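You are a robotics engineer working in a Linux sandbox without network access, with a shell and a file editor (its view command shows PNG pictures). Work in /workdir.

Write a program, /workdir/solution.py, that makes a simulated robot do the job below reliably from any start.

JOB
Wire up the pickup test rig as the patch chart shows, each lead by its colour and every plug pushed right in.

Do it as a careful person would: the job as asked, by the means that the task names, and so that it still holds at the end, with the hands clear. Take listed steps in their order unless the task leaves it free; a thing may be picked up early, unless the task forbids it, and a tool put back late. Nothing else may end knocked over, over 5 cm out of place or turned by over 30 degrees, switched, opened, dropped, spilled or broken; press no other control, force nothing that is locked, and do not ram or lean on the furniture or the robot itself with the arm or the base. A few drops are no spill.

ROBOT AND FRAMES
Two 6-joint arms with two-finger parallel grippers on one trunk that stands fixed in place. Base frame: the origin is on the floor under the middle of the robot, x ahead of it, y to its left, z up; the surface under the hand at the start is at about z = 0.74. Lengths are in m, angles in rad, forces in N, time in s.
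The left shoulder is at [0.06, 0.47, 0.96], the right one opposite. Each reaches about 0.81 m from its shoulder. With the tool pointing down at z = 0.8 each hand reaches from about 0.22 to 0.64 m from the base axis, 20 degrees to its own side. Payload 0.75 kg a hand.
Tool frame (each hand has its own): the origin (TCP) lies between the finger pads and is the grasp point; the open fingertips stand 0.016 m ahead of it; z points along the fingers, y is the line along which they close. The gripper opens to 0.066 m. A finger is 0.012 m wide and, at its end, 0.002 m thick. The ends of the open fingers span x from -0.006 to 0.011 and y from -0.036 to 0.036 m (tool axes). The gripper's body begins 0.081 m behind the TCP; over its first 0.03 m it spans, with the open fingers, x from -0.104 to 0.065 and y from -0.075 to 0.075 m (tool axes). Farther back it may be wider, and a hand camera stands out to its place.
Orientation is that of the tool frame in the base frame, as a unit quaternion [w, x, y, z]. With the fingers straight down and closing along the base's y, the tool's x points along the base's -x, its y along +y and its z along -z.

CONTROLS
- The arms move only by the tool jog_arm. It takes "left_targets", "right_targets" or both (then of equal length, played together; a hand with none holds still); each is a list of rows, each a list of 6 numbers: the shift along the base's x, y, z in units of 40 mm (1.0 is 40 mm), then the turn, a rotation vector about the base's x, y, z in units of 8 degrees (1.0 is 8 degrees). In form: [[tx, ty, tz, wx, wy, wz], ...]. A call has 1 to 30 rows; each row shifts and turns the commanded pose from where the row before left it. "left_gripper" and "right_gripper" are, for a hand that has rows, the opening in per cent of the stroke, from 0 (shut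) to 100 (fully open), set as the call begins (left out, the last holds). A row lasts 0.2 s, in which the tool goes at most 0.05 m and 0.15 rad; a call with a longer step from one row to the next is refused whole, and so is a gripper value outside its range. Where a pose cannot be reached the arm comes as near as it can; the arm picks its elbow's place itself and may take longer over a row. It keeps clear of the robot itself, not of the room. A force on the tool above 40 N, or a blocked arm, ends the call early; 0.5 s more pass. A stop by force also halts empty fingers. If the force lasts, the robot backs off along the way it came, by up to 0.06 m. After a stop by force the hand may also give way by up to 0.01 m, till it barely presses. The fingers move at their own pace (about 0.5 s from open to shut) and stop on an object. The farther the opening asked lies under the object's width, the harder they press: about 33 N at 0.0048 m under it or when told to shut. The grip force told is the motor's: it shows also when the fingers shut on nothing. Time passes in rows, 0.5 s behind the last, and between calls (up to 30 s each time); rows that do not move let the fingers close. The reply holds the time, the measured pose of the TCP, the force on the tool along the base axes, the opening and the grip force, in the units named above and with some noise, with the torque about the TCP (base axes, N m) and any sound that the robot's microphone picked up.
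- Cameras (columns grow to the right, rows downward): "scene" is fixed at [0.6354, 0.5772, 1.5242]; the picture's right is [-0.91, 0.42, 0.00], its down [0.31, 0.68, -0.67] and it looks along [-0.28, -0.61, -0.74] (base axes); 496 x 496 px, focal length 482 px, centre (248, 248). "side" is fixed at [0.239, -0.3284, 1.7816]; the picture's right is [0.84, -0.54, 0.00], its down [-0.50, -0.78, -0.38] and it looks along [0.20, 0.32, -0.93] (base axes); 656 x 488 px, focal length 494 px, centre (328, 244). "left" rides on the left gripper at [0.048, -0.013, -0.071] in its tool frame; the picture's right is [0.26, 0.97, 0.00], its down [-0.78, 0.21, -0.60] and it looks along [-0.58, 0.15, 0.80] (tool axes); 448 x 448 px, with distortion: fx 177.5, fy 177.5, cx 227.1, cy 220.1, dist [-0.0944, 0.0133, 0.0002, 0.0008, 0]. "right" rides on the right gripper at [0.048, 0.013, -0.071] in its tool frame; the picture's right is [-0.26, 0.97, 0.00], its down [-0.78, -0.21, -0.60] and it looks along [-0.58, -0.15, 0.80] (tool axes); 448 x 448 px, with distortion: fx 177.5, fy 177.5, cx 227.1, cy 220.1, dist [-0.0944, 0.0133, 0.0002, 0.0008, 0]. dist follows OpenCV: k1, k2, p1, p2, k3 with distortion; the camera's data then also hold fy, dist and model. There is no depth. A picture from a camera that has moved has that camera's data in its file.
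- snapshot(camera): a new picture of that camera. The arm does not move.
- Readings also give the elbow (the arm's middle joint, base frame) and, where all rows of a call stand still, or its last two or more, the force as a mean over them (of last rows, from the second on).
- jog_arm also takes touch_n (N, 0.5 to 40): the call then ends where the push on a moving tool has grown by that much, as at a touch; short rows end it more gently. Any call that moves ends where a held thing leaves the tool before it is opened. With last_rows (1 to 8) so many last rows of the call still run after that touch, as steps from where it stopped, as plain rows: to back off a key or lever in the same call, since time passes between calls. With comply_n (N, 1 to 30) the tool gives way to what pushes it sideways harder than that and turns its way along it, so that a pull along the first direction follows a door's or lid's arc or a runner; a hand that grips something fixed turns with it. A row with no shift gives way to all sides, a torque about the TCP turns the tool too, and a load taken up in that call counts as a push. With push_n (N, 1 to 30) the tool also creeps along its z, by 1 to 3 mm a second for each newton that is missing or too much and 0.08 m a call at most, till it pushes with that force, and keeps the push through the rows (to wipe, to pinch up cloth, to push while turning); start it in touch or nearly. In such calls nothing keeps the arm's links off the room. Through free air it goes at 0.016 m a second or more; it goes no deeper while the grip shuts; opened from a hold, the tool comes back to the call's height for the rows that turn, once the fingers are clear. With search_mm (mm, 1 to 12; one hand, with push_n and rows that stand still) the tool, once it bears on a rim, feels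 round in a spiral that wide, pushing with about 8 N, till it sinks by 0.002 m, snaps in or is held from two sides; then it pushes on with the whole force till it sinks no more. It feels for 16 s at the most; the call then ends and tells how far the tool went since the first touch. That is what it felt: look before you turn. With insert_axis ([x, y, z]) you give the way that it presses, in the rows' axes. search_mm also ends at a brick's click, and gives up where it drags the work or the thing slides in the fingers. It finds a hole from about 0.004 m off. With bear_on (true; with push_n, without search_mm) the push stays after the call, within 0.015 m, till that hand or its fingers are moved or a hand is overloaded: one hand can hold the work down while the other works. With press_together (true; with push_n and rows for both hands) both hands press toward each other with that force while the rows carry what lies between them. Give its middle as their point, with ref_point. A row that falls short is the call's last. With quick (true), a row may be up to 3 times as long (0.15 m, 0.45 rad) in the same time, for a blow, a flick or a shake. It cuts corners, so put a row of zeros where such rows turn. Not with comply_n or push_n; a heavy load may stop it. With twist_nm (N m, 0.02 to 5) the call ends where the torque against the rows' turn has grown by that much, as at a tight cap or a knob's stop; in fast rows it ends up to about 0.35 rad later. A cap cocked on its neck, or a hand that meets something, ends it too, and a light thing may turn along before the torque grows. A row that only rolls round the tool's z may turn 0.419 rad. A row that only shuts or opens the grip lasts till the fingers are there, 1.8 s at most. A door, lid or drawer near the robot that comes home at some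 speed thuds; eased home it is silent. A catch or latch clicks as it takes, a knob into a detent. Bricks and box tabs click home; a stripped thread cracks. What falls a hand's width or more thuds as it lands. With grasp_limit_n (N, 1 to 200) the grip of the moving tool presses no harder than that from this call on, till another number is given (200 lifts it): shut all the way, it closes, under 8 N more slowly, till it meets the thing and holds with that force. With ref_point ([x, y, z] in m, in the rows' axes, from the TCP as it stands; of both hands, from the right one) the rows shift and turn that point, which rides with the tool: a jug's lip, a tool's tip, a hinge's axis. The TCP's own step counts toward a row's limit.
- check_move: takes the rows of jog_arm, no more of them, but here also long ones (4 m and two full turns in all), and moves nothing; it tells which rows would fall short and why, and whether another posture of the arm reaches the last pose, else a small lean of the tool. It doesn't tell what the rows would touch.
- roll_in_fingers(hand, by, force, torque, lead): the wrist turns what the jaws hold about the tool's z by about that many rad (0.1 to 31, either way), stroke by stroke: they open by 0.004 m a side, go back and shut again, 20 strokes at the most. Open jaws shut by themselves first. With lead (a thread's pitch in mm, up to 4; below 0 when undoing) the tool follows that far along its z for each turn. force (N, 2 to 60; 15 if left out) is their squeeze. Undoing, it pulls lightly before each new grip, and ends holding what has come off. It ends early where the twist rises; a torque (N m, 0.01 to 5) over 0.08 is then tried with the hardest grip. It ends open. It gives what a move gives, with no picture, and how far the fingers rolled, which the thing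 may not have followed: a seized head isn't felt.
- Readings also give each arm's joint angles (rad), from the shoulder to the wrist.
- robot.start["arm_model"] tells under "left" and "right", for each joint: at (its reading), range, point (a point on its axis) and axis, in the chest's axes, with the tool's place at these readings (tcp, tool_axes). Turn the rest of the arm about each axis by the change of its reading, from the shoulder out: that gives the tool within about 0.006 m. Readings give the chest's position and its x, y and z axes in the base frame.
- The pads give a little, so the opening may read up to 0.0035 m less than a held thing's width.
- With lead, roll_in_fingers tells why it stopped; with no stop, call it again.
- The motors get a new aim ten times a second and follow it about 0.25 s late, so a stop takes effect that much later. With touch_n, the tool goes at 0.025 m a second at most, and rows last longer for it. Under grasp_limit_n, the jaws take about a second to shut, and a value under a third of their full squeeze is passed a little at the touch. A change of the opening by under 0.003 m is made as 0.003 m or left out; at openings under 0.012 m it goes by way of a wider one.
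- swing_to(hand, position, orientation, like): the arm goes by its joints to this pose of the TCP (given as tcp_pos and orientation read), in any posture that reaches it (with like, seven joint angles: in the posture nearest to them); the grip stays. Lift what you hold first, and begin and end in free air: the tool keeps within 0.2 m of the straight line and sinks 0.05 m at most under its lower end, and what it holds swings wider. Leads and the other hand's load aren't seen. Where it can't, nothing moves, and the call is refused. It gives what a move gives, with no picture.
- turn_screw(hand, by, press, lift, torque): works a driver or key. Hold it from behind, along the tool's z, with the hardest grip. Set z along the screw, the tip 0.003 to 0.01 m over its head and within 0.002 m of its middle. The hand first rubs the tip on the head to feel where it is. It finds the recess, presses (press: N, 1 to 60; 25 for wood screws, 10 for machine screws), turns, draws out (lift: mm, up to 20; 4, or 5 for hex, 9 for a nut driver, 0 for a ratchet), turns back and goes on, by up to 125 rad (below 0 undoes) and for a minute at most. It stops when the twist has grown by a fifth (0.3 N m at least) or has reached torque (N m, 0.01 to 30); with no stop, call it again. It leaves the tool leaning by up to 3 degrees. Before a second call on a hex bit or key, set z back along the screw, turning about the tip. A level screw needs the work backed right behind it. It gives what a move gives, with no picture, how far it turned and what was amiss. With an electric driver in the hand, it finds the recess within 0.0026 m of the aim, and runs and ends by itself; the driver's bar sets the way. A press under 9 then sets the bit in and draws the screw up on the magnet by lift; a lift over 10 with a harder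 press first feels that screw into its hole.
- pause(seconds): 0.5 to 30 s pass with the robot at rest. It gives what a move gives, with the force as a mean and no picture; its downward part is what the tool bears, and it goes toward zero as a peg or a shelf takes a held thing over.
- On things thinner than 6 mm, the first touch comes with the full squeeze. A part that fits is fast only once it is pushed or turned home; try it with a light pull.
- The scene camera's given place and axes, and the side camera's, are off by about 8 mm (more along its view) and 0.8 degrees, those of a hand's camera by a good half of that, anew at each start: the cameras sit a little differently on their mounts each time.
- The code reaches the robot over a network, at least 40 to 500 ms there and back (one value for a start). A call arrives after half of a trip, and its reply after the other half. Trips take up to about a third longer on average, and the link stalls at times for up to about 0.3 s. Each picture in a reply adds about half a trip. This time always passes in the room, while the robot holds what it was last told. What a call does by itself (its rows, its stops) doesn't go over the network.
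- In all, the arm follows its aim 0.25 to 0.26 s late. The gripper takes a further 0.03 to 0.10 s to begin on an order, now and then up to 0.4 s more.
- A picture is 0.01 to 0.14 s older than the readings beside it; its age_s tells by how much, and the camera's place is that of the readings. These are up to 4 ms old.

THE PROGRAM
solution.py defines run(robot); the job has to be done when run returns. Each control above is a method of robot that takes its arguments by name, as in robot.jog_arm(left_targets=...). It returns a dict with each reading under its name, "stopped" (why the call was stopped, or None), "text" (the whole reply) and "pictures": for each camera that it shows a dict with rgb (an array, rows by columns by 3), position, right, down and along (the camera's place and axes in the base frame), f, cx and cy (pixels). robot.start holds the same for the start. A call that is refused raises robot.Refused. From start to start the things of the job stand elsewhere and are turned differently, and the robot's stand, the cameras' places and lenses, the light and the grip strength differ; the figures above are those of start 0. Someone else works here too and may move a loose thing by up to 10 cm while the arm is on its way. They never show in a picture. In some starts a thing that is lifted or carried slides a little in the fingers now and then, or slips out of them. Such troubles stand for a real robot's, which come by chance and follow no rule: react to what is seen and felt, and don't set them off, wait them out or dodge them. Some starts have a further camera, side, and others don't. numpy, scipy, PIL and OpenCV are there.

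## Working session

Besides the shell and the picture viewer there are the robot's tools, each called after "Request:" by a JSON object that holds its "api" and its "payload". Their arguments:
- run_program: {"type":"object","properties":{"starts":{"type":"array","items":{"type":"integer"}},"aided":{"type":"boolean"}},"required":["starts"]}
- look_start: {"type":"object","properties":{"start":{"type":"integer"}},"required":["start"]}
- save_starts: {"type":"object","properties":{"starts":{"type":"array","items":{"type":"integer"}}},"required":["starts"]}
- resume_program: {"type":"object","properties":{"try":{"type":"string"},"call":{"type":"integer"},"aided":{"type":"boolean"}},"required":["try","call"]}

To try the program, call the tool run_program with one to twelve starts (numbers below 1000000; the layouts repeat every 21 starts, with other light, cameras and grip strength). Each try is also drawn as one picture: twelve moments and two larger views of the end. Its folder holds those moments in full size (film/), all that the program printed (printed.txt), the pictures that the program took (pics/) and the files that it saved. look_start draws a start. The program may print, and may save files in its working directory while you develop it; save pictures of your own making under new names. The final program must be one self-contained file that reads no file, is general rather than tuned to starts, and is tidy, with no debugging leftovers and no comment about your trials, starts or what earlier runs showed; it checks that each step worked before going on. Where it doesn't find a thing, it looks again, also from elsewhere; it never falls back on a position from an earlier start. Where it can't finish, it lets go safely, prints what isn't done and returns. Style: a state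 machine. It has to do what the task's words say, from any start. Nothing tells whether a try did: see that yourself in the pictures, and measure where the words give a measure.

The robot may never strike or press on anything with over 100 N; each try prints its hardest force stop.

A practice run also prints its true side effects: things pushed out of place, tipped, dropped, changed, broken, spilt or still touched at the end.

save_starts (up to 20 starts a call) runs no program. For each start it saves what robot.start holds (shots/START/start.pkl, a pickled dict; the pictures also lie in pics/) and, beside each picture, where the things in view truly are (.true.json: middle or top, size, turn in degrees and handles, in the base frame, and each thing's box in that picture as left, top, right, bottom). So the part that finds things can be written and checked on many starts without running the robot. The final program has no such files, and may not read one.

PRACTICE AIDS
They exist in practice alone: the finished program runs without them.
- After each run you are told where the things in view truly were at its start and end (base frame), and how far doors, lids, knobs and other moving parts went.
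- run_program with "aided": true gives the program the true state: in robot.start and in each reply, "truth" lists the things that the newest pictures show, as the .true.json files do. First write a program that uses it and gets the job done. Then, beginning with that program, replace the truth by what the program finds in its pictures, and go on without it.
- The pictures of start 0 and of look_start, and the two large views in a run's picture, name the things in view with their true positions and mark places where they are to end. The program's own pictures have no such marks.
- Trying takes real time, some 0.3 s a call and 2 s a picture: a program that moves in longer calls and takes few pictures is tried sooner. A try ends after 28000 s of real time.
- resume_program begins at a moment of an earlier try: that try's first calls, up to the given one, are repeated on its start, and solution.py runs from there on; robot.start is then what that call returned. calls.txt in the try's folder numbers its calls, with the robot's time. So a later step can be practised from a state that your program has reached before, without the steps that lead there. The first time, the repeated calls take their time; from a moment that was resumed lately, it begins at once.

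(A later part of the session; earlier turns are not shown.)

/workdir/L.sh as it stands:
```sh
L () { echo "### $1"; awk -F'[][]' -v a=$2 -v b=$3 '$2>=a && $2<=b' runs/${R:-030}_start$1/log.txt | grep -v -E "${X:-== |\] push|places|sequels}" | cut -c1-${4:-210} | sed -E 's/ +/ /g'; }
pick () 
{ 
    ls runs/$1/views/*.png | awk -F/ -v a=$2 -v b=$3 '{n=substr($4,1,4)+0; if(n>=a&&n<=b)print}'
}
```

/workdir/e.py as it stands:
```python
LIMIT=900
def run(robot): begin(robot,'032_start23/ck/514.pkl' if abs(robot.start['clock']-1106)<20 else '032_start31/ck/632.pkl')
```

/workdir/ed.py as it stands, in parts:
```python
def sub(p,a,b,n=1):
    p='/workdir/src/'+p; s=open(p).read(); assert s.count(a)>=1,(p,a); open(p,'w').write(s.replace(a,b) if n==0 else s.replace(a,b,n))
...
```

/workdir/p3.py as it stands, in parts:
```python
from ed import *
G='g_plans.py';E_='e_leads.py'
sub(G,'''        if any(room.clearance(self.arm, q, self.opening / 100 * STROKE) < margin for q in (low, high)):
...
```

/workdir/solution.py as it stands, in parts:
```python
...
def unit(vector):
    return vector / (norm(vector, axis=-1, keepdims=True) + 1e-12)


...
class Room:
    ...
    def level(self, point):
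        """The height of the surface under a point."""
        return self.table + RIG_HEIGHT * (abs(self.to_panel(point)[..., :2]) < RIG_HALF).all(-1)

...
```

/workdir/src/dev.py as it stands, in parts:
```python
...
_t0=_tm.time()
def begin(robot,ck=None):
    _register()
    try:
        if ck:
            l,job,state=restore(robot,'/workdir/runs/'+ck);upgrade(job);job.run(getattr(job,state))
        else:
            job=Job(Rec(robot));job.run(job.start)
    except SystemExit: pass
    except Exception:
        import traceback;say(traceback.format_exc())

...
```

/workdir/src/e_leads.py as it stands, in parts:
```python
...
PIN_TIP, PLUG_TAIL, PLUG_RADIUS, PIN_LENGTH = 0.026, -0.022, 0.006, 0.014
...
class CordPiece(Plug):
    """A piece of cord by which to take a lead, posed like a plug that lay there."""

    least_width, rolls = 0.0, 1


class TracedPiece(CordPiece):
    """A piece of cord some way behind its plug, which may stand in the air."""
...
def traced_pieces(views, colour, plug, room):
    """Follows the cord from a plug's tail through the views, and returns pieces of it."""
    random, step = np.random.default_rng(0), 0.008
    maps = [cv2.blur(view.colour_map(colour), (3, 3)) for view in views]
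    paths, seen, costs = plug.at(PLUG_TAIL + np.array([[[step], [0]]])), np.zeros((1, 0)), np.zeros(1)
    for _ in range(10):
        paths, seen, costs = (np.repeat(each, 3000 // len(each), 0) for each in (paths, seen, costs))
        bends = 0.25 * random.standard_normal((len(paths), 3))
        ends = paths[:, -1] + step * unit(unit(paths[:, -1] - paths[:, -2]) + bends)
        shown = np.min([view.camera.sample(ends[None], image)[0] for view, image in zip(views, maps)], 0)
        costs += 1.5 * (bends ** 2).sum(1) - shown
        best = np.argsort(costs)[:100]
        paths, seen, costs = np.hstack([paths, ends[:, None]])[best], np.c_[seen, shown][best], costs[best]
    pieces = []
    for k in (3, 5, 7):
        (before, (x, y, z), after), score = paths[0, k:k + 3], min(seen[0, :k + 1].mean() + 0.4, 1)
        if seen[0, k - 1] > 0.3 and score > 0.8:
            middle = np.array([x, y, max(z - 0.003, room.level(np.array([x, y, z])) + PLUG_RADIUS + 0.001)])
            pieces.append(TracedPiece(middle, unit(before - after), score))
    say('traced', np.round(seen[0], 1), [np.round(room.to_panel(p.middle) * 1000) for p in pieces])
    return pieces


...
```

Request:
{"api": "resume_program", "payload": {"try": "032_start31", "call": 632}}

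```text
start 31: the program ran to its end; ended at 1352 s after 0 calls; force stops 0; side effects: none; picture: runs/034_start31/film.png
truly, at the start (base frame, m): red patch lead middle [0.439, 0.3, 0.743]; red plug middle [0.401, 0.223, 0.746], turned 78.0 degrees; red plug middle [0.44, 0.214, 0.746], turned 77.0 degrees; white patch lead middle [0.362, -0.368, 0.743]; white plug middle [0.331, -0.288, 0.746], turned 98.0 degrees; white plug middle [0.371, -0.283, 0.746], turned 98.0 degrees; blue patch lead middle [0.502, 0.285, 0.743]; blue plug middle [0.487, 0.201, 0.746], turned 94.0 degrees; blue plug middle [0.527, 0.203, 0.746], turned 94.0 degrees; green patch lead middle [0.51, -0.446, 0.743]; green plug middle [0.51, -0.36, 0.746], turned 77.0 degrees; green plug middle [0.549, -0.369, 0.746], turned 77.0 degrees; yellow patch lead middle [0.691, 0.281, 0.743]; yellow plug middle [0.627, 0.223, 0.746], turned 55.0 degrees; yellow plug middle [0.66, 0.2, 0.746], turned 55.0 degrees; purple patch lead middle [0.578, -0.385, 0.743]
truly, at the end (base frame, m): red patch lead middle [0.536, 0.081, 0.815]; red plug middle [0.549, 0.087, 0.792], turned 47.0 degrees; red plug middle [0.487, 0.111, 0.792], turned -54.0 degrees; white patch lead middle [0.527, 0.028, 0.814]; white plug middle [0.487, 0.073, 0.792], turned -67.0 degrees; white plug middle [0.549, -0.003, 0.792], turned -170.0 degrees; blue patch lead middle [0.516, -0.014, 0.818]; blue plug middle [0.548, -0.093, 0.792], turned -69.0 degrees; blue plug middle [0.487, 0.035, 0.792], turned 15.0 degrees; green patch lead middle [0.52, -0.047, 0.821]; green plug middle [0.487, -0.009, 0.793], turned -170.0 degrees; green plug middle [0.486, -0.061, 0.792], turned 52.0 degrees; yellow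 patch lead middle [0.437, -0.21, 0.806]; yellow plug middle [0.356, -0.181, 0.746], turned -112.0 degrees; yellow plug middle [0.485, -0.161, 0.792], turned -112.0 degrees; purple patch lead middle [0.536, -0.229, 0.816]
```

```bash
cd /workdir; cat runs/033_start23/log.txt runs/033_start23/printed.txt | tail -30; tail -12 runs/034_start31/log.txt
```

```text
[514] == choose yellow TONE IN right t 1105.5 real 1400 cpu 1 16:40:58
[514] == find yellow TONE IN right t 1105.5 real 1401 cpu 1 16:40:58
[514] REAL TIME LIMIT
[632] == choose yellow TONE IN right t 1351.7 real 2081 cpu 2 17:17:14
[632] == find yellow TONE IN right t 1351.7 real 2081 cpu 2 17:17:14
[632] REAL TIME LIMIT
```

```bash
cd /workdir && python3 - <<'E'
from ed import *
sub('dev.py','''def begin(robot,ck=None):
''','''def begin(robot,ck=None):
    global _t0; _t0=_tm.time()
''')
E
./mk.sh e.py; python3 undef.py solution.py; grep -n '_t0' solution.py | cut -c1-100
```

```text
undefined set()
self attrs set()
unused ['checkpoint', 'truth'] {'DIAGNOSE'} set()
2235:            if _tm.time()-_t0>LIMIT: say('REAL TIME LIMIT'); raise SystemExit
2264:    say('==',state.__name__,job.colour,job.socket,job.arm.name,'t',job.link.reading['clock'],'r
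2269:_t0=_tm.time()
2271:    global _t0; _t0=_tm.time()
```

Request:
{"api": "resume_program", "payload": {"try": "032_start31", "call": 632}}

```text
start 31: the program ran to its end; ended at 1492 s after 64 calls; force stops 0; side effects: none; picture: runs/035_start31/film.png
truly, at the start (base frame, m): red patch lead middle [0.439, 0.3, 0.743]; red plug middle [0.401, 0.223, 0.746], turned 78.0 degrees; red plug middle [0.44, 0.214, 0.746], turned 77.0 degrees; white patch lead middle [0.362, -0.368, 0.743]; white plug middle [0.331, -0.288, 0.746], turned 98.0 degrees; white plug middle [0.371, -0.283, 0.746], turned 98.0 degrees; blue patch lead middle [0.502, 0.285, 0.743]; blue plug middle [0.487, 0.201, 0.746], turned 94.0 degrees; blue plug middle [0.527, 0.203, 0.746], turned 94.0 degrees; green patch lead middle [0.51, -0.446, 0.743]; green plug middle [0.51, -0.36, 0.746], turned 77.0 degrees; green plug middle [0.549, -0.369, 0.746], turned 77.0 degrees; yellow patch lead middle [0.691, 0.281, 0.743]; yellow plug middle [0.627, 0.223, 0.746], turned 55.0 degrees; yellow plug middle [0.66, 0.2, 0.746], turned 55.0 degrees; purple patch lead middle [0.578, -0.385, 0.743]
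truly, at the end (base frame, m): red patch lead middle [0.536, 0.081, 0.815]; red plug middle [0.549, 0.087, 0.792], turned 47.0 degrees; red plug middle [0.487, 0.111, 0.792], turned -55.0 degrees; white patch lead middle [0.527, 0.028, 0.814]; white plug middle [0.487, 0.073, 0.792], turned -67.0 degrees; white plug middle [0.549, -0.003, 0.792], turned -170.0 degrees; blue patch lead middle [0.516, -0.014, 0.818]; blue plug middle [0.548, -0.093, 0.792], turned -69.0 degrees; blue plug middle [0.487, 0.035, 0.792], turned 16.0 degrees; green patch lead middle [0.52, -0.047, 0.821]; green plug middle [0.487, -0.009, 0.793], turned -170.0 degrees; green plug middle [0.486, -0.061, 0.792], turned 52.0 degrees; yellow patch lead middle [0.472, -0.143, 0.866]; yellow plug middle [0.486, -0.106, 0.793], turned -141.0 degrees; yellow plug middle [0.486, -0.161, 0.792], turned -113.0 degrees; purple patch lead middle [0.536, -0.229, 0.816]
```

Request:
{"api": "resume_program", "payload": {"try": "032_start23", "call": 514}}

```text
start 23: the program ran to its end; ended at 1232 s after 59 calls; force stops 0; side effects: none; picture: runs/036_start23/film.png
truly, at the start (base frame, m): red patch lead middle [0.452, 0.317, 0.743]; red plug middle [0.445, 0.232, 0.746], turned 100.0 degrees; red plug middle [0.485, 0.238, 0.746], turned 99.0 degrees; white patch lead middle [0.421, -0.42, 0.743]; white plug middle [0.402, -0.337, 0.746], turned 89.0 degrees; white plug middle [0.442, -0.337, 0.746], turned 89.0 degrees; blue patch lead middle [0.541, 0.276, 0.743]; blue plug middle [0.555, 0.191, 0.746], turned 113.0 degrees; blue plug middle [0.592, 0.206, 0.746], turned 113.0 degrees; green patch lead middle [0.577, -0.419, 0.744]; green plug middle [0.544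, -0.344, 0.746], turned -169.0 degrees; green plug middle [0.562, -0.336, 0.746], turned -159.0 degrees; yellow patch lead middle [0.681, 0.306, 0.743]; yellow plug middle [0.649, 0.226, 0.746], turned 82.0 degrees; yellow plug middle [0.689, 0.22, 0.746], turned 81.0 degrees; purple patch lead middle [0.622, -0.435, 0.743]
truly, at the end (base frame, m): red patch lead middle [0.517, 0.111, 0.813]; red plug middle [0.466, 0.088, 0.792], turned -32.0 degrees; red plug middle [0.531, 0.078, 0.792], turned 10.0 degrees; white patch lead middle [0.532, 0.048, 0.833]; white plug middle [0.474, 0.051, 0.792], turned -99.0 degrees; white plug middle [0.551, -0.01, 0.792], turned -148.0 degrees; blue patch lead middle [0.516, -0.027, 0.819]; blue plug middle [0.571, -0.097, 0.792], turned -36.0 degrees; blue plug middle [0.482, 0.014, 0.792], turned 8.0 degrees; green patch lead middle [0.505, -0.017, 0.834]; green plug middle [0.492, -0.029, 0.792], turned -102.0 degrees; green plug middle [0.503, -0.08, 0.792], turned -98.0 degrees; yellow patch lead middle [0.528, -0.141, 0.861]; yellow plug middle [0.512, -0.123, 0.792], turned -85.0 degrees; yellow plug middle [0.525, -0.178, 0.792], turned -91.0 degrees; purple patch lead middle [0.589, -0.241, 0.844]
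```

```bash
cd /workdir; . L.sh; X='== |\] push|sequels|hole|cords|guesses'; R=035 L 31 0 9999 230;  R=036 L 23 0 9999 230
```

```text
### 31
[636] plugs ['<[-163.6 -129.8 -36.8] yaw 159 dip 2.2 s 0.92>'] ['<[-163.4 -129.2 -35.7] yaw 158 dip -0.3 s 0.92>']
[636] traced [1. 1. 1. 1. 1. 1. 1. 0. 0. 0.] [array([-123., -150., -33.]), array([-113., -159., -25.]), array([-104., -168., -15.])]
[636] places 51 [(2.4, [-147.0, -110.0], 85), (2.4, [-172.0, -115.0], 87), (2.6, [-154.0, -63.0], 64), (3.0, [-158.0, -15.0], 50), (3.3, [-150.0, 26.0], 74), (3.5, [-163.0, -160.0], 105)]
[636] plan 121 3.61 <[-163.4 -129.2 -35.7] yaw 158 dip -0.3 s 0.92> right tilt 0 z [-0.0054 0.0022 -1. ] rest <[-146.8 -109.8 -20.3] yaw 85 dip 40.1 s 0.00>
[641] measure <[-162.4 -129.4 -36.2] yaw 157 dip -1.4 s 0.93> <[-162.4 -129.5 -36.4] yaw 158 dip -0.9 s 0.93> shift [-1. 0.1 0.7] base [np.float64(0.67)]
[645] width 0.0102 33.0 passes 1 miss [1. 1.2 0. ]
[654] plugs ['<[-147.1 -109.3 -38.4] yaw 136 dip 0.2 s 0.92>'] ['<[-147. -109.2 -37.1] yaw 135 dip -0.9 s 0.92>']
[654] traced [1. 1. 1. 1. 1. 1. 1. 1. 1. 1.] [array([-117., -144., -35.]), array([-109., -156., -31.]), array([-103., -168., -22.])]
[654] places 51 [(2.8, [-154.0, -63.0], 64), (2.9, [-176.0, -152.0], 138), (3.0, [-158.0, -15.0], 50), (3.5, [-181.0, -112.0], 122), (3.6, [-188.0, -69.0], 107), (3.6, [-150.0, 26.0], 74)]
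[654] plan 56 5.5 <[-147. -109.2 -37.1] yaw 135 dip -0.9 s 0.92> right tilt -15 z [ 0.1697 -0.1759 -0.9697] rest <[-176.1 -152.1 -31.8] yaw 138 dip 11.5 s 0.00>
[656] measure <[-147.3 -109. -38.3] yaw 136 dip -0.5 s 0.93> <[-147.2 -108.9 -37. ] yaw 135 dip -0.5 s 0.93> shift [ 0.4 0. -0.1] base [np.float64(0.64)]
[661] width 0.0102 32.8 passes 2 miss [0.8 0.3 0. ]
[670] plugs ['<[-169.5 -155.4 -36.5] yaw 160 dip 2.7 s 0.93>'] ['<[-169.4 -155.1 -35.7] yaw 159 dip 1.3 s 0.93>']
[670] plan 6 4.55 <[-169.4 -155.1 -35.7] yaw 159 dip 1.3 s 0.93> right tilt 32 z [-0.3958 0.3909 -0.831 ] rest None
[672] measure <[-170. -156.1 -35.7] yaw 160 dip 3.1 s 0.90> <[-169.8 -155.5 -35.1] yaw 159 dip 2.0 s 0.90> shift [ 0.2 -0.3 -0.8] base [np.float64(0.56)]
[676] width 0.0109 33.0 passes 1 miss [-1.8 0.7 1.6]
[677] inhand 0.92 [2.2 0.4 0. ] 0.0109
[678] way 1.18 yaw 0 [ 0.97 0.66 1.71 -1.51 0.79 2.17]
[680] inhand 0.89 [-1.3 1.1 0. ] 0.0109
[684] peck [0. 0. 0.] 2 miss [ 0.2 -0.6 -0.4] at [ 0.9 0. -2.3] toppled 0.0
[686] PINERR right [0.3 0.1 0. ] drift -1.3 learnt [1. 1. 0.3] pecks 1
[691] SNAP VOLUME OUT attempt 3
[694] standing 0.0
[694] SEATED VOLUME OUT attempt 3
### 23
[518] plugs ['<[-102.5 -102.4 -28. ] yaw -92 dip 22.6 s 0.86>'] ['<[-101.8 -101.8 -29.5] yaw -88 dip 27.9 s 0.86>']
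[518] traced [1. 1. 1. 1. 1. 1. 1. 1. 1. 1.] [array([-103., -62., -10.]), array([-103., -54., 3.]), array([-106., -56., 19.])]
[518] places 51 [(2.7, [-173.0, -110.0], -83), (3.1, [-172.0, -115.0], 87), (3.2, [-183.0, -113.0], -119), (3.2, [-147.0, -20.0], 84), (3.2, [-170.0, -25.0], 90), (3.3, [-147.0, -110.0], 85)]
[518] plan 89 5.73 <[-106.4 -56.2 18.6] yaw 39 dip 57.2 s 1.00> right tilt 45 z [-0.1328 -0.1653 -0.9773] rest <[-180.5 -51.4 -19.9] yaw -83 dip 11.5 s 0.00>
[524] width 0.0 20.4 passes 2 miss [-0.6 0.5 -1.3]
[533] plugs ['<[-102.2 -103.5 -27.1] yaw -88 dip 26.7 s 0.88>'] ['<[-102.4 -102.9 -28.4] yaw -88 dip 29.7 s 0.88>']
[533] traced [1. 1. 1. 0. 0. 0. 0. 0. 0. 0.] [array([-103., -63., -9.])]
[533] places 51 [(3.3, [-172.0, -115.0], 87), (3.4, [-147.0, -20.0], 84), (3.6, [-147.0, -110.0], 85), (3.7, [-165.0, -65.0], -102), (3.7, [-173.0, -110.0], -83), (4.0, [-148.0, -115.0], -80)]
[533] plan 8 8.83 <[-103.1 -62.6 -9.3] yaw -94 dip 25.3 s 1.00> right tilt 30 z [ 0.7812 -0.154 -0.605 ] rest <[-175.1 -174.1 -19.9] yaw 87 dip 11.5 s 0.00>
[539] width 0.0026 28.2 passes 1 miss [1. 0.2 2.5]
[548] plugs ['<[-137.2 -54. -35.2] yaw 83 dip -3.0 s 0.94>'] ['<[-137. -54. -35.2] yaw 81 dip 0.0 s 0.94>']
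[548] plan 11 2.27 <[-137. -54. -35.2] yaw 81 dip 0.0 s 0.94> right tilt 37 z [ 0.1639 0.6144 -0.7718] rest None
[550] measure <[-137.3 -53.9 -35.1] yaw 82 dip -2.3 s 0.94> <[-137.2 -54. -35. ] yaw 81 dip 0.3 s 0.94> shift [ 0. -0.1 -0.3] base [np.float64(0.59)]
[555] width 0.0109 27.8 passes 2 miss [ 0.8 -0.3 0.8]
[556] inhand 0.9 [ 0.4 -1.2 0. ] 0.0109
[557] way 1.2 yaw -7 [ 0.88 0.61 1.75 -1.54 0.6 2.07]
[559] inhand 0.94 [0.3 0. 0. ] 0.0109
[563] peck [0. 0. 0.] 2 miss [-0.8 -0.3 0.3] at [ 0.7 -0.6 -2.5] toppled 0.0
[565] PINERR right [ 0.7 -0.5 0. ] drift 0.1 learnt [0.4 0.3 0. ] pecks 1
[568] SNAP VOLUME OUT attempt 3
[571] standing 0
[571] SEATED VOLUME OUT attempt 3
```

```bash
cd /workdir && for f in runs/0[23]*/log.txt; do grep -A3 '== pinch' $f | grep -o 'width [0-9.]*'; done | sort | uniq -c | tr '\n' ';'; cat > p5.py <<'E'
from ed import *
E_='e_leads.py'
sub(E_,'least_width, rolls = 0.0, 1','least_width, rolls = 0.0008, 1')
sub(E_,'''        (before, (x, y, z), after), score = paths[0, k:k + 3], min(seen[0, :k + 1].mean() + 0.4, 1)
        if seen[0, k - 1] > 0.3 and score > 0.8:
            middle = np.array([x, y, max(z - 0.003, room.level(np.array([x, y, z])) + PLUG_RADIUS + 0.001)])
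            pieces.append(TracedPiece(middle, unit(before - after), score))
''','''        before, point, after = paths[0, k:k + 3]
        if seen[0, k - 1] > 0.3 and seen[0, :k + 1].mean() > 0.4:
            height = max(point[2] - 0.003, room.level(point) + PLUG_RADIUS + 0.001)
            pieces.append(TracedPiece(np.r_[point[:2], height], unit(before - after), 1 - 0.045 * (k - 3)))
''')
E
python3 p5.py; python3 t49.py | grep -v -E 'traced|time|places' | cut -c1-150; printf 'LIMIT=3900\ndef run(robot): begin(robot)\n' > e.py; ./mk.sh e.py; python3 undef.py solution.py; rm -rf src_037; cp -r src src_037; df -h /workdir | tail -1
```

```text
      1 width 0.0;      1 width 0.0016;      1 width 0.0017;      1 width 0.0021;      1 width 0.0022;      1 width 0.0023;      1 width 0.0024;      2 width 0.0025;      2 width 0.0026;      1 width 0.0029;032_start23 516 yellow ('yellow', 'VOLUME OUT')
   plan 80 5.97 <TracedPiece [-99.  -52.8   2.5] yaw -141 dip 62.3 s 0.91> skew 0 flip False right tilt 45 z [ 0.4097 -0.0534 -0.9106] rest <Plug [-18
   plan 80 7.47 <TracedPiece [-99.  -52.8   2.5] yaw -141 dip 62.3 s 0.91> skew 0 flip False right tilt 45 z [ 0.4097 -0.0534 -0.9106] rest <Plug [-17
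   plan 80 8.97 <TracedPiece [-99.  -52.8   2.5] yaw -141 dip 62.3 s 0.91> skew 0 flip False right tilt 45 z [ 0.4097 -0.0534 -0.9106] rest <Plug [-15
032_start23 585 yellow ('yellow', 'VOLUME OUT')
   plan 31 6.89 <TracedPiece [-97.  -36.9   1.3] yaw -113 dip 59.9 s 0.82> skew 0 flip True right tilt 45 z [ 0.2181  0.2037 -0.9544] rest <Plug [-180
   plan 31 8.52 <TracedPiece [-97.  -36.9   1.3] yaw -113 dip 59.9 s 0.82> skew 0 flip False right tilt 45 z [ 0.2181  0.2037 -0.9544] rest <Plug [-15
   plan 31 9.88 <TracedPiece [-97.  -36.9   1.3] yaw -113 dip 59.9 s 0.82> skew 0 flip False right tilt 45 z [ 0.2181  0.2037 -0.9544] rest <Plug [-17
032_start31 634 yellow ('yellow', 'VOLUME OUT')
   plan 128 3.59 <Plug [-163.5 -129.3  -35.7] yaw 158 dip -0.4 s 0.92> skew 0 flip True right tilt 0 z [-0.0059  0.0024 -1.    ] rest <Plug [-146.8 -1
   plan 128 4.6 <Plug [-163.5 -129.3  -35.7] yaw 158 dip -0.4 s 0.92> skew 0.7 flip False right tilt 27 z [-0.2146  0.405  -0.8888] rest None
032_start31 652 yellow ('yellow', 'VOLUME OUT')
   plan 35 4.18 <Plug [-135.3  -58.6  -37.3] yaw 125 dip -0.8 s 0.91> skew 0 flip True right tilt -15 z [ 0.1396 -0.2021 -0.9694] rest <Plug [-176.1 -
   plan 35 5.53 <Plug [-135.3  -58.6  -37.3] yaw 125 dip -0.8 s 0.91> skew 0 flip False right tilt -15 z [ 0.1396 -0.2021 -0.9694] rest <Plug [-181.5 
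   plan 35 7.17 <Plug [-135.3  -58.6  -37.3] yaw 125 dip -0.8 s 0.91> skew 0 flip False right tilt -15 z [ 0.1396 -0.2021 -0.9694] rest <Plug [-176.1 
undefined set()
self attrs set()
unused ['checkpoint', 'truth'] {'DIAGNOSE'} set()
/dev/vda        252G   11G   72G  13% /
```

Request:
{"api": "run_program", "payload": {"starts": [33,34,35,36,37,38,39,40,41,42,43,44]}}

```text
start 33: the program ran to its end; ended at 1284 s after 587 calls; force stops 0; side effects: none; picture: runs/037_start33/film.png
truly, at the start (base frame, m): red patch lead middle [0.408, 0.255, 0.743]; red plug middle [0.356, 0.186, 0.746], turned 67.0 degrees; red plug middle [0.392, 0.17, 0.746], turned 66.0 degrees; white patch lead middle [0.459, -0.459, 0.743]; white plug middle [0.43, -0.377, 0.746], turned 25.0 degrees; white plug middle [0.469, -0.377, 0.746], turned 165.0 degrees; blue patch lead middle [0.511, 0.333, 0.743]; blue plug middle [0.503, 0.247, 0.746], turned 98.0 degrees; blue plug middle [0.543, 0.252, 0.746], turned 98.0 degrees; green patch lead middle [0.525, -0.428, 0.743]; green plug middle [0.508, -0.347, 0.746], turned 135.0 degrees; green plug middle [0.544, -0.344, 0.746], turned -180.0 degrees; yellow patch lead middle [0.574, 0.267, 0.743]; yellow plug middle [0.564, 0.181, 0.746], turned 97.0 degrees; yellow plug middle [0.604, 0.186, 0.746], turned 96.0 degrees; purple patch lead middle [0.697, -0.372, 0.743]
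truly, at the end (base frame, m): red patch lead middle [0.493, 0.098, 0.815]; red plug middle [0.435, 0.088, 0.792], turned 2.0 degrees; red plug middle [0.498, 0.066, 0.792], turned -24.0 degrees; white patch lead middle [0.494, 0.036, 0.828]; white plug middle [0.437, 0.05, 0.792], turned -105.0 degrees; white plug middle [0.5, -0.024, 0.792], turned -127.0 degrees; blue patch lead middle [0.471, -0.035, 0.819]; blue plug middle [0.503, -0.114, 0.792], turned -81.0 degrees; blue plug middle [0.437, 0.012, 0.792], turned 21.0 degrees; green patch lead middle [0.473, -0.064, 0.816]; green plug middle [0.439, -0.032, 0.793], turned -171.0 degrees; green plug middle [0.44, -0.084, 0.792], turned 52.0 degrees; yellow patch lead middle [0.479, -0.148, 0.84]; yellow plug middle [0.443, -0.184, 0.792], turned -52.0 degrees; yellow plug middle [0.441, -0.128, 0.792], turned -37.0 degrees; purple patch lead middle [0.493, -0.195, 0.813]

start 34: the program ran to its end; ended at 1322 s after 611 calls; force stops 0; side effects: none; picture: runs/037_start34/film.png
truly, at the start (base frame, m): red patch lead middle [0.298, 0.243, 0.743]; red plug middle [0.296, 0.157, 0.746], turned 103.0 degrees; red plug middle [0.335, 0.166, 0.746], turned 102.0 degrees; white patch lead middle [0.42, -0.395, 0.743]; white plug middle [0.426, -0.309, 0.746], turned 73.0 degrees; white plug middle [0.464, -0.321, 0.746], turned 73.0 degrees; blue patch lead middle [0.522, 0.296, 0.743]; blue plug middle [0.511, 0.211, 0.746], turned 97.0 degrees; blue plug middle [0.551, 0.215, 0.746], turned 97.0 degrees; green patch lead middle [0.538, -0.431, 0.743]; green plug middle [0.508, -0.351, 0.746], turned 97.0 degrees; green plug middle [0.548, -0.346, 0.746], turned 98.0 degrees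; yellow patch lead middle [0.631, 0.298, 0.743]; yellow plug middle [0.603, 0.217, 0.746], turned 84.0 degrees; yellow plug middle [0.642, 0.213, 0.746], turned 84.0 degrees; purple patch lead middle [0.664, -0.407, 0.743]
truly, at the end (base frame, m): red patch lead middle [0.552, 0.127, 0.843]; red plug middle [0.497, 0.108, 0.792], turned 3.0 degrees; red plug middle [0.556, 0.078, 0.792], turned 1.0 degrees; white patch lead middle [0.549, 0.046, 0.834]; white plug middle [0.493, 0.07, 0.792], turned -112.0 degrees; white plug middle [0.547, -0.011, 0.792], turned 132.0 degrees; blue patch lead middle [0.527, -0.031, 0.849]; blue plug middle [0.538, -0.101, 0.792], turned -37.0 degrees; blue plug middle [0.489, 0.032, 0.792], turned 7.0 degrees; green patch lead middle [0.518, -0.036, 0.818]; green plug middle [0.485, -0.011, 0.792], turned -169.0 degrees; green plug middle [0.479, -0.063, 0.792], turned 45.0 degrees; yellow patch lead middle [0.49, -0.148, 0.863]; yellow plug middle [0.475, -0.107, 0.792], turned 14.0 degrees; yellow plug middle [0.469, -0.162, 0.792], turned 131.0 degrees; purple patch lead middle [0.519, -0.186, 0.813]

start 35: the program ran to its end; ended at 1384 s after 576 calls; force stops 0; side effects: none; picture: runs/037_start35/film.png
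truly, at the start (base frame, m): red patch lead middle [0.328, 0.176, 0.743]; red plug middle [0.311, 0.092, 0.746], turned 93.0 degrees; red plug middle [0.351, 0.093, 0.746], turned 92.0 degrees; white patch lead middle [0.392, -0.491, 0.743]; white plug middle [0.406, -0.407, 0.746], turned 67.0 degrees; white plug middle [0.443, -0.422, 0.746], turned 68.0 degrees; blue patch lead middle [0.546, 0.209, 0.743]; blue plug middle [0.494, 0.14, 0.746], turned 67.0 degrees; blue plug middle [0.53, 0.124, 0.746], turned 66.0 degrees; green patch lead middle [0.542, -0.521, 0.743]; green plug middle [0.514, -0.44, 0.746], turned 96.0 degrees; green plug middle [0.553, -0.436, 0.746], turned 96.0 degrees; yellow patch lead middle [0.64, 0.211, 0.743]; yellow plug middle [0.591, 0.14, 0.746], turned 69.0 degrees; yellow plug middle [0.628, 0.126, 0.746], turned 68.0 degrees; purple patch lead middle [0.632, -0.521, 0.743]
truly, at the end (base frame, m): red patch lead middle [0.537, 0.029, 0.834]; red plug middle [0.479, 0.013, 0.792], turned -3.0 degrees; red plug middle [0.538, -0.018, 0.792], turned -12.0 degrees; white patch lead middle [0.53, -0.046, 0.835]; white plug middle [0.475, -0.025, 0.792], turned -104.0 degrees; white plug middle [0.528, -0.107, 0.792], turned -123.0 degrees; blue patch lead middle [0.491, -0.111, 0.824]; blue plug middle [0.518, -0.197, 0.792], turned -88.0 degrees; blue plug middle [0.47, -0.063, 0.792], turned -13.0 degrees; green patch lead middle [0.471, -0.142, 0.87]; green plug middle [0.465, -0.106, 0.792], turned -180.0 degrees; green plug middle [0.46, -0.158, 0.792], turned 0.0 degrees; yellow patch lead middle [0.487, -0.241, 0.835]; yellow plug middle [0.448, -0.258, 0.792], turned -7.0 degrees; yellow plug middle [0.454, -0.202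, 0.792], turned 31.0 degrees; purple patch lead middle [0.483, -0.293, 0.812]

start 36: the program ran to its end; ended at 1185 s after 584 calls; force stops 0; side effects: none; picture: runs/037_start36/film.png
truly, at the start (base frame, m): red patch lead middle [0.383, 0.215, 0.743]; red plug middle [0.338, 0.142, 0.746], turned 73.0 degrees; red plug middle [0.376, 0.13, 0.746], turned 72.0 degrees; white patch lead middle [0.375, -0.39, 0.744]; white plug middle [0.346, -0.309, 0.746], turned 97.0 degrees; white plug middle [0.386, -0.307, 0.746], turned -173.0 degrees; blue patch lead middle [0.532, 0.279, 0.743]; blue plug middle [0.505, 0.198, 0.746], turned 85.0 degrees; blue plug middle [0.544, 0.194, 0.746], turned 85.0 degrees; green patch lead middle [0.405, -0.466, 0.743]; green plug middle [0.391, -0.382, 0.746], turned -140.0 degrees; green plug middle [0.431, -0.384, 0.746], turned 86.0 degrees; yellow patch lead middle [0.628, 0.196, 0.743]; yellow plug middle [0.585, 0.121, 0.746], turned 74.0 degrees; yellow plug middle [0.624, 0.11, 0.746], turned 73.0 degrees; purple patch lead middle [0.64, -0.464, 0.743]
truly, at the end (base frame, m): red patch lead middle [0.534, 0.042, 0.814]; red plug middle [0.477, 0.032, 0.792], turned -44.0 degrees; red plug middle [0.54, 0.008, 0.792], turned -9.0 degrees; white patch lead middle [0.512, -0.026, 0.838]; white plug middle [0.478, -0.006, 0.792], turned -100.0 degrees; white plug middle [0.54, -0.082, 0.792], turned 98.0 degrees; blue patch lead middle [0.505, -0.09, 0.821]; blue plug middle [0.54, -0.171, 0.792], turned -47.0 degrees; blue plug middle [0.478, -0.044, 0.792], turned -5.0 degrees; green patch lead middle [0.513, -0.124, 0.821]; green plug middle [0.478, -0.088, 0.792], turned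 -174.0 degrees; green plug middle [0.478, -0.14, 0.792], turned 54.0 degrees; yellow patch lead middle [0.509, -0.21, 0.864]; yellow plug middle [0.478, -0.184, 0.792], turned -44.0 degrees; yellow plug middle [0.478, -0.24, 0.792], turned -14.0 degrees; purple patch lead middle [0.518, -0.307, 0.852]

start 37: the program ran to its end; ended at 1368 s after 682 calls; force stops 0; side effects: none; picture: runs/037_start37/film.png
truly, at the start (base frame, m): red patch lead middle [0.34, 0.289, 0.743]; red plug middle [0.355, 0.205, 0.746], turned 114.0 degrees; red plug middle [0.391, 0.221, 0.746], turned 114.0 degrees; white patch lead middle [0.438, -0.416, 0.743]; white plug middle [0.408, -0.337, 0.746], turned 97.0 degrees; white plug middle [0.447, -0.331, 0.746], turned 98.0 degrees; blue patch lead middle [0.508, 0.297, 0.743]; blue plug middle [0.498, 0.212, 0.746], turned 97.0 degrees; blue plug middle [0.538, 0.216, 0.746], turned 97.0 degrees; green patch lead middle [0.666, -0.269, 0.743]; green plug middle [0.63, -0.192, 0.746], turned 101.0 degrees; green plug middle [0.669, -0.184, 0.746], turned 102.0 degrees; yellow patch lead middle [0.635, 0.307, 0.743]; yellow plug middle [0.605, 0.227, 0.746], turned 82.0 degrees; yellow plug middle [0.644, 0.221, 0.746], turned 82.0 degrees; purple patch lead middle [0.573, -0.456, 0.743]
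truly, at the end (base frame, m): red patch lead middle [0.512, 0.12, 0.839]; red plug middle [0.457, 0.097, 0.792], turned 2.0 degrees; red plug middle [0.519, 0.073, 0.792], turned 0.0 degrees; white patch lead middle [0.511, 0.041, 0.846]; white plug middle [0.457, 0.059, 0.792], turned -104.0 degrees; white plug middle [0.519, -0.017, 0.792], turned -178.0 degrees; blue patch lead middle [0.483, -0.028, 0.817]; blue plug middle [0.518, -0.107, 0.792], turned -59.0 degrees; blue plug middle [0.457, 0.021, 0.792], turned 12.0 degrees; green patch lead middle [0.444, -0.023, 0.816]; green plug middle [0.457, -0.023, 0.792], turned -178.0 degrees; green plug middle [0.457, -0.075, 0.792], turned -128.0 degrees; yellow patch lead middle [0.46, -0.139, 0.872]; yellow plug middle [0.456, -0.175, 0.792], turned 8.0 degrees; yellow plug middle [0.456, -0.119, 0.792], turned -172.0 degrees; purple patch lead middle [0.509, -0.238, 0.813]

start 38: the program ran to its end; ended at 1400 s after 668 calls; force stops 0; side effects: none; picture: runs/037_start38/film.png
truly, at the start (base frame, m): red patch lead middle [0.425, 0.06, 0.743]; red plug middle [0.362, 0.001, 0.746], turned 57.0 degrees; red plug middle [0.396, -0.021, 0.746], turned 57.0 degrees; white patch lead middle [0.344, -0.398, 0.743]; white plug middle [0.354, -0.313, 0.746], turned 69.0 degrees; white plug middle [0.392, -0.327, 0.746], turned 70.0 degrees; blue patch lead middle [0.521, 0.227, 0.743]; blue plug middle [0.505, 0.142, 0.746], turned 94.0 degrees; blue plug middle [0.545, 0.145, 0.746], turned 93.0 degrees; green patch lead middle [0.506, -0.544, 0.743]; green plug middle [0.508, -0.459, 0.746], turned 75.0 degrees; green plug middle [0.547, -0.469, 0.746], turned 76.0 degrees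; yellow patch lead middle [0.635, 0.209, 0.743]; yellow plug middle [0.602, 0.129, 0.746], turned 81.0 degrees; yellow plug middle [0.642, 0.123, 0.746], turned 80.0 degrees; purple patch lead middle [0.62, -0.497, 0.743]
truly, at the end (base frame, m): red patch lead middle [0.578, 0.026, 0.831]; red plug middle [0.588, -0.015, 0.792], turned 79.0 degrees; red plug middle [0.527, 0.01, 0.792], turned -11.0 degrees; white patch lead middle [0.584, -0.045, 0.83]; white plug middle [0.526, -0.028, 0.792], turned -113.0 degrees; white plug middle [0.586, -0.105, 0.792], turned -124.0 degrees; blue patch lead middle [0.573, -0.125, 0.835]; blue plug middle [0.585, -0.195, 0.792], turned -84.0 degrees; blue plug middle [0.525, -0.066, 0.792], turned -25.0 degrees; green patch lead middle [0.566, -0.135, 0.835]; green plug middle [0.523, -0.162, 0.792], turned -134.0 degrees; green plug middle [0.524, -0.11, 0.792], turned -170.0 degrees; yellow patch lead middle [0.531, -0.225, 0.871]; yellow plug middle [0.521, -0.262, 0.792], turned -7.0 degrees; yellow plug middle [0.523, -0.206, 0.792], turned 132.0 degrees; purple patch lead middle [0.565, -0.292, 0.816]

start 39: the program ran to its end; ended at 1338 s after 621 calls; force stops 0; side effects: none; picture: runs/037_start39/film.png
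truly, at the start (base frame, m): red patch lead middle [0.388, 0.256, 0.743]; red plug middle [0.412, 0.174, 0.746], turned 121.0 degrees; red plug middle [0.447, 0.194, 0.746], turned 120.0 degrees; white patch lead middle [0.411, -0.323, 0.743]; white plug middle [0.364, -0.252, 0.746], turned 110.0 degrees; white plug middle [0.401, -0.238, 0.746], turned 111.0 degrees; blue patch lead middle [0.524, 0.206, 0.743]; blue plug middle [0.5, 0.123, 0.746], turned 88.0 degrees; blue plug middle [0.54, 0.121, 0.746], turned 87.0 degrees; green patch lead middle [0.533, -0.499, 0.743]; green plug middle [0.497, -0.421, 0.746], turned 101.0 degrees; green plug middle [0.536, -0.413, 0.746], turned 102.0 degrees; yellow patch lead middle [0.614, 0.205, 0.743]; yellow plug middle [0.588, 0.123, 0.746], turned 86.0 degrees; yellow plug middle [0.628, 0.12, 0.746], turned 85.0 degrees; purple patch lead middle [0.651, -0.463, 0.743]
truly, at the end (base frame, m): red patch lead middle [0.549, 0.058, 0.843]; red plug middle [0.495, 0.036, 0.792], turned 4.0 degrees; red plug middle [0.557, 0.013, 0.793], turned -10.0 degrees; white patch lead middle [0.55, -0.015, 0.837]; white plug middle [0.496, -0.003, 0.792], turned -104.0 degrees; white plug middle [0.559, -0.077, 0.792], turned -121.0 degrees; blue patch lead middle [0.545, -0.095, 0.842]; blue plug middle [0.561, -0.167, 0.792], turned -77.0 degrees; blue plug middle [0.496, -0.041, 0.792], turned -19.0 degrees; green patch lead middle [0.503, -0.08, 0.817]; green plug middle [0.497, -0.085, 0.792], turned -154.0 degrees; green plug middle [0.498, -0.136, 0.792], turned 138.0 degrees; yellow patch lead middle [0.499, -0.203, 0.831]; yellow plug middle [0.499, -0.18, 0.792], turned 46.0 degrees; yellow plug middle [0.501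, -0.237, 0.792], turned 59.0 degrees; purple patch lead middle [0.551, -0.299, 0.814]

start 40: the program ran to its end; ended at 1318 s after 643 calls; force stops 0; side effects: none; picture: runs/037_start40/film.png
truly, at the start (base frame, m): red patch lead middle [0.395, 0.302, 0.743]; red plug middle [0.387, 0.216, 0.746], turned 99.0 degrees; red plug middle [0.427, 0.222, 0.746], turned 98.0 degrees; white patch lead middle [0.37, -0.42, 0.743]; white plug middle [0.347, -0.338, 0.746], turned 93.0 degrees; white plug middle [0.387, -0.336, 0.746], turned 93.0 degrees; blue patch lead middle [0.639, 0.21, 0.745]; blue plug middle [0.633, 0.127, 0.746], turned -172.0 degrees; blue plug middle [0.673, 0.131, 0.746], turned 174.0 degrees; green patch lead middle [0.539, -0.417, 0.743]; green plug middle [0.5, -0.341, 0.746], turned 103.0 degrees; green plug middle [0.539, -0.331, 0.746], turned 104.0 degrees; yellow patch lead middle [0.564, 0.281, 0.743]; yellow plug middle [0.585, 0.197, 0.746], turned 117.0 degrees; yellow plug middle [0.62, 0.215, 0.746], turned -81.0 degrees; purple patch lead middle [0.603, -0.438, 0.743]
truly, at the end (base frame, m): red patch lead middle [0.453, 0.128, 0.834]; red plug middle [0.403, 0.095, 0.792], turned 31.0 degrees; red plug middle [0.468, 0.082, 0.793], turned 12.0 degrees; white patch lead middle [0.462, 0.051, 0.837]; white plug middle [0.41, 0.057, 0.792], turned -96.0 degrees; white plug middle [0.485, -0.006, 0.792], turned 157.0 degrees; blue patch lead middle [0.467, -0.029, 0.848]; blue plug middle [0.417, 0.02, 0.792], turned 91.0 degrees; blue plug middle [0.501, -0.095, 0.792], turned 143.0 degrees; green patch lead middle [0.464, -0.037, 0.82]; green plug middle [0.425, -0.023, 0.793],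 turned -156.0 degrees; green plug middle [0.434, -0.074, 0.792], turned 56.0 degrees; yellow patch lead middle [0.483, -0.149, 0.844]; yellow plug middle [0.452, -0.173, 0.792], turned -4.0 degrees; yellow plug middle [0.442, -0.118, 0.792], turned 10.0 degrees; purple patch lead middle [0.516, -0.235, 0.825]

start 41: the program ran to its end; ended at 1498 s after 602 calls; force stops 0; side effects: none; picture: runs/037_start41/film.png
truly, at the start (base frame, m): red patch lead middle [0.363, 0.297, 0.743]; red plug middle [0.397, 0.218, 0.746], turned 128.0 degrees; red plug middle [0.429, 0.242, 0.746], turned 127.0 degrees; white patch lead middle [0.358, -0.39, 0.743]; white plug middle [0.35, -0.305, 0.746], turned 82.0 degrees; white plug middle [0.39, -0.311, 0.746], turned 83.0 degrees; blue patch lead middle [0.561, 0.275, 0.743]; blue plug middle [0.498, 0.216, 0.746], turned 113.0 degrees; blue plug middle [0.532, 0.195, 0.746], turned 83.0 degrees; green patch lead middle [0.545, -0.416, 0.743]; green plug middle [0.496, -0.342, 0.746], turned 11.0 degrees; green plug middle [0.534, -0.336, 0.746], turned 42.0 degrees; yellow patch lead middle [0.648, 0.293, 0.745]; yellow plug middle [0.62, 0.217, 0.746], turned -141.0 degrees; yellow plug middle [0.639, 0.21, 0.748], turned 92.0 degrees; purple patch lead middle [0.634, -0.44, 0.745]
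truly, at the end (base frame, m): red patch lead middle [0.551, 0.123, 0.849]; red plug middle [0.499, 0.107, 0.792], turned 19.0 degrees; red plug middle [0.557, 0.074, 0.792], turned 1.0 degrees; white patch lead middle [0.534, 0.049, 0.837]; white plug middle [0.493, 0.069, 0.792], turned -119.0 degrees; white plug middle [0.544, -0.015, 0.792], turned 156.0 degrees; blue patch lead middle [0.528, -0.031, 0.857]; blue plug middle [0.531, -0.104, 0.792], turned 176.0 degrees; blue plug middle [0.488, 0.032, 0.792], turned -9.0 degrees; green patch lead middle [0.488, -0.008, 0.817]; green plug middle [0.481, -0.012, 0.792], turned -163.0 degrees; green plug middle [0.474, -0.063, 0.792], turned 142.0 degrees; yellow patch lead middle [0.482, -0.127, 0.871]; yellow plug middle [0.467, -0.107, 0.792], turned 0.0 degrees; yellow plug middle [0.459, -0.162, 0.792], turned -9.0 degrees; purple patch lead middle [0.493, -0.236, 0.852]

start 42: the program ran to its end; ended at 1345 s after 580 calls; force stops 0; side effects: none; picture: runs/037_start42/film.png
truly, at the start (base frame, m): red patch lead middle [0.343, 0.245, 0.743]; red plug middle [0.291, 0.176, 0.746], turned 67.0 degrees; red plug middle [0.328, 0.16, 0.746], turned 66.0 degrees; white patch lead middle [0.425, -0.431, 0.743]; white plug middle [0.394, -0.352, 0.746], turned 98.0 degrees; white plug middle [0.433, -0.346, 0.746], turned 98.0 degrees; blue patch lead middle [0.405, 0.277, 0.743]; blue plug middle [0.372, 0.197, 0.746], turned 82.0 degrees; blue plug middle [0.412, 0.191, 0.746], turned 81.0 degrees; green patch lead middle [0.535, -0.442, 0.743]; green plug middle [0.503, -0.362, 0.746], turned 98.0 degrees; green plug middle [0.543, -0.356, 0.746], turned 99.0 degrees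; yellow patch lead middle [0.567, 0.286, 0.743]; yellow plug middle [0.56, 0.2, 0.746], turned 99.0 degrees; yellow plug middle [0.6, 0.206, 0.746], turned 98.0 degrees; purple patch lead middle [0.675, -0.419, 0.743]
truly, at the end (base frame, m): red patch lead middle [0.477, 0.119, 0.82]; red plug middle [0.425, 0.092, 0.792], turned -24.0 degrees; red plug middle [0.49, 0.08, 0.792], turned 8.0 degrees; white patch lead middle [0.49, 0.037, 0.824]; white plug middle [0.432, 0.055, 0.792], turned -93.0 degrees; white plug middle [0.507, -0.009, 0.792], turned 20.0 degrees; blue patch lead middle [0.471, -0.024, 0.819]; blue plug middle [0.523, -0.097, 0.792], turned -35.0 degrees; blue plug middle [0.439, 0.017, 0.792], turned 14.0 degrees; green patch lead middle [0.482, -0.069, 0.837]; green plug middle [0.447, -0.026, 0.792], turned -80.0 degrees; green plug middle [0.456, -0.077, 0.792], turned -174.0 degrees; yellow patch lead middle [0.466, -0.137, 0.874]; yellow plug middle [0.475, -0.176, 0.792], turned 87.0 degrees; yellow plug middle [0.464, -0.12, 0.792], turned -167.0 degrees; purple patch lead middle [0.522, -0.221, 0.812]

start 43: the program ran to its end; ended at 1388 s after 637 calls; force stops 0; side effects: none; picture: runs/037_start43/film.png
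truly, at the start (base frame, m): red patch lead middle [0.421, 0.286, 0.743]; red plug middle [0.423, 0.2, 0.746], turned 106.0 degrees; red plug middle [0.461, 0.211, 0.746], turned 105.0 degrees; white patch lead middle [0.354, -0.271, 0.743]; white plug middle [0.301, -0.205, 0.746], turned 116.0 degrees; white plug middle [0.337, -0.188, 0.746], turned 116.0 degrees; blue patch lead middle [0.515, 0.325, 0.743]; blue plug middle [0.496, 0.241, 0.746], turned 92.0 degrees; blue plug middle [0.536, 0.241, 0.746], turned 91.0 degrees; green patch lead middle [0.482, -0.402, 0.743]; green plug middle [0.489, -0.316, 0.746], turned 72.0 degrees; green plug middle [0.527, -0.329, 0.746], turned 73.0 degrees; yellow patch lead middle [0.643, 0.283, 0.743]; yellow plug middle [0.584, 0.22, 0.746], turned 60.0 degrees; yellow plug middle [0.619, 0.201, 0.746], turned 60.0 degrees; purple patch lead middle [0.664, -0.421, 0.743]
truly, at the end (base frame, m): red patch lead middle [0.556, 0.117, 0.828]; red plug middle [0.5, 0.099, 0.792], turned 6.0 degrees; red plug middle [0.559, 0.07, 0.792], turned -5.0 degrees; white patch lead middle [0.548, 0.016, 0.812]; white plug middle [0.497, 0.061, 0.792], turned -112.0 degrees; white plug middle [0.552, -0.02, 0.792], turned 55.0 degrees; blue patch lead middle [0.516, -0.027, 0.819]; blue plug middle [0.545, -0.109, 0.792], turned -46.0 degrees; blue plug middle [0.493, 0.023, 0.792], turned 8.0 degrees; green patch lead middle [0.521, -0.062, 0.823]; green plug middle [0.49, -0.021, 0.792], turned -173.0 degrees; green plug middle [0.485, -0.073, 0.792], turned 42.0 degrees; yellow patch lead middle [0.478, -0.141, 0.869]; yellow plug middle [0.477, -0.172, 0.792], turned -34.0 degrees; yellow plug middle [0.482, -0.117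, 0.793], turned -175.0 degrees; purple patch lead middle [0.514, -0.231, 0.812]

start 44: the program ran to its end; ended at 1612 s after 612 calls; force stops 0; side effects: none; picture: runs/037_start44/film.png
truly, at the start (base frame, m): red patch lead middle [0.452, 0.317, 0.743]; red plug middle [0.445, 0.232, 0.746], turned 100.0 degrees; red plug middle [0.485, 0.238, 0.746], turned 99.0 degrees; white patch lead middle [0.421, -0.42, 0.743]; white plug middle [0.402, -0.337, 0.746], turned 89.0 degrees; white plug middle [0.442, -0.338, 0.746], turned 89.0 degrees; blue patch lead middle [0.541, 0.275, 0.743]; blue plug middle [0.555, 0.19, 0.746], turned 113.0 degrees; blue plug middle [0.592, 0.206, 0.746], turned 113.0 degrees; green patch lead middle [0.577, -0.419, 0.744]; green plug middle [0.544, -0.344, 0.746], turned -169.0 degrees; green plug middle [0.561, -0.336, 0.746], turned -159.0 degrees; yellow patch lead middle [0.681, 0.306, 0.743]; yellow plug middle [0.65, 0.226, 0.746], turned 82.0 degrees; yellow plug middle [0.689, 0.22, 0.746], turned 81.0 degrees; purple patch lead middle [0.621, -0.435, 0.743]
truly, at the end (base frame, m): red patch lead middle [0.513, 0.12, 0.827]; red plug middle [0.464, 0.087, 0.792], turned 14.0 degrees; red plug middle [0.53, 0.077, 0.792], turned 11.0 degrees; white patch lead middle [0.533, 0.045, 0.828]; white plug middle [0.473, 0.049, 0.792], turned -108.0 degrees; white plug middle [0.549, -0.011, 0.792], turned -154.0 degrees; blue patch lead middle [0.516, -0.029, 0.818]; blue plug middle [0.569, -0.099, 0.792], turned -30.0 degrees; blue plug middle [0.481, 0.012, 0.792], turned 16.0 degrees; green patch lead middle [0.498, -0.027, 0.829]; green plug middle [0.491, -0.031, 0.792],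 turned -100.0 degrees; green plug middle [0.502, -0.081, 0.793], turned 61.0 degrees; yellow patch lead middle [0.492, -0.145, 0.854]; yellow plug middle [0.511, -0.124, 0.792], turned 12.0 degrees; yellow plug middle [0.524, -0.179, 0.792], turned -72.0 degrees; purple patch lead middle [0.588, -0.242, 0.844]
```

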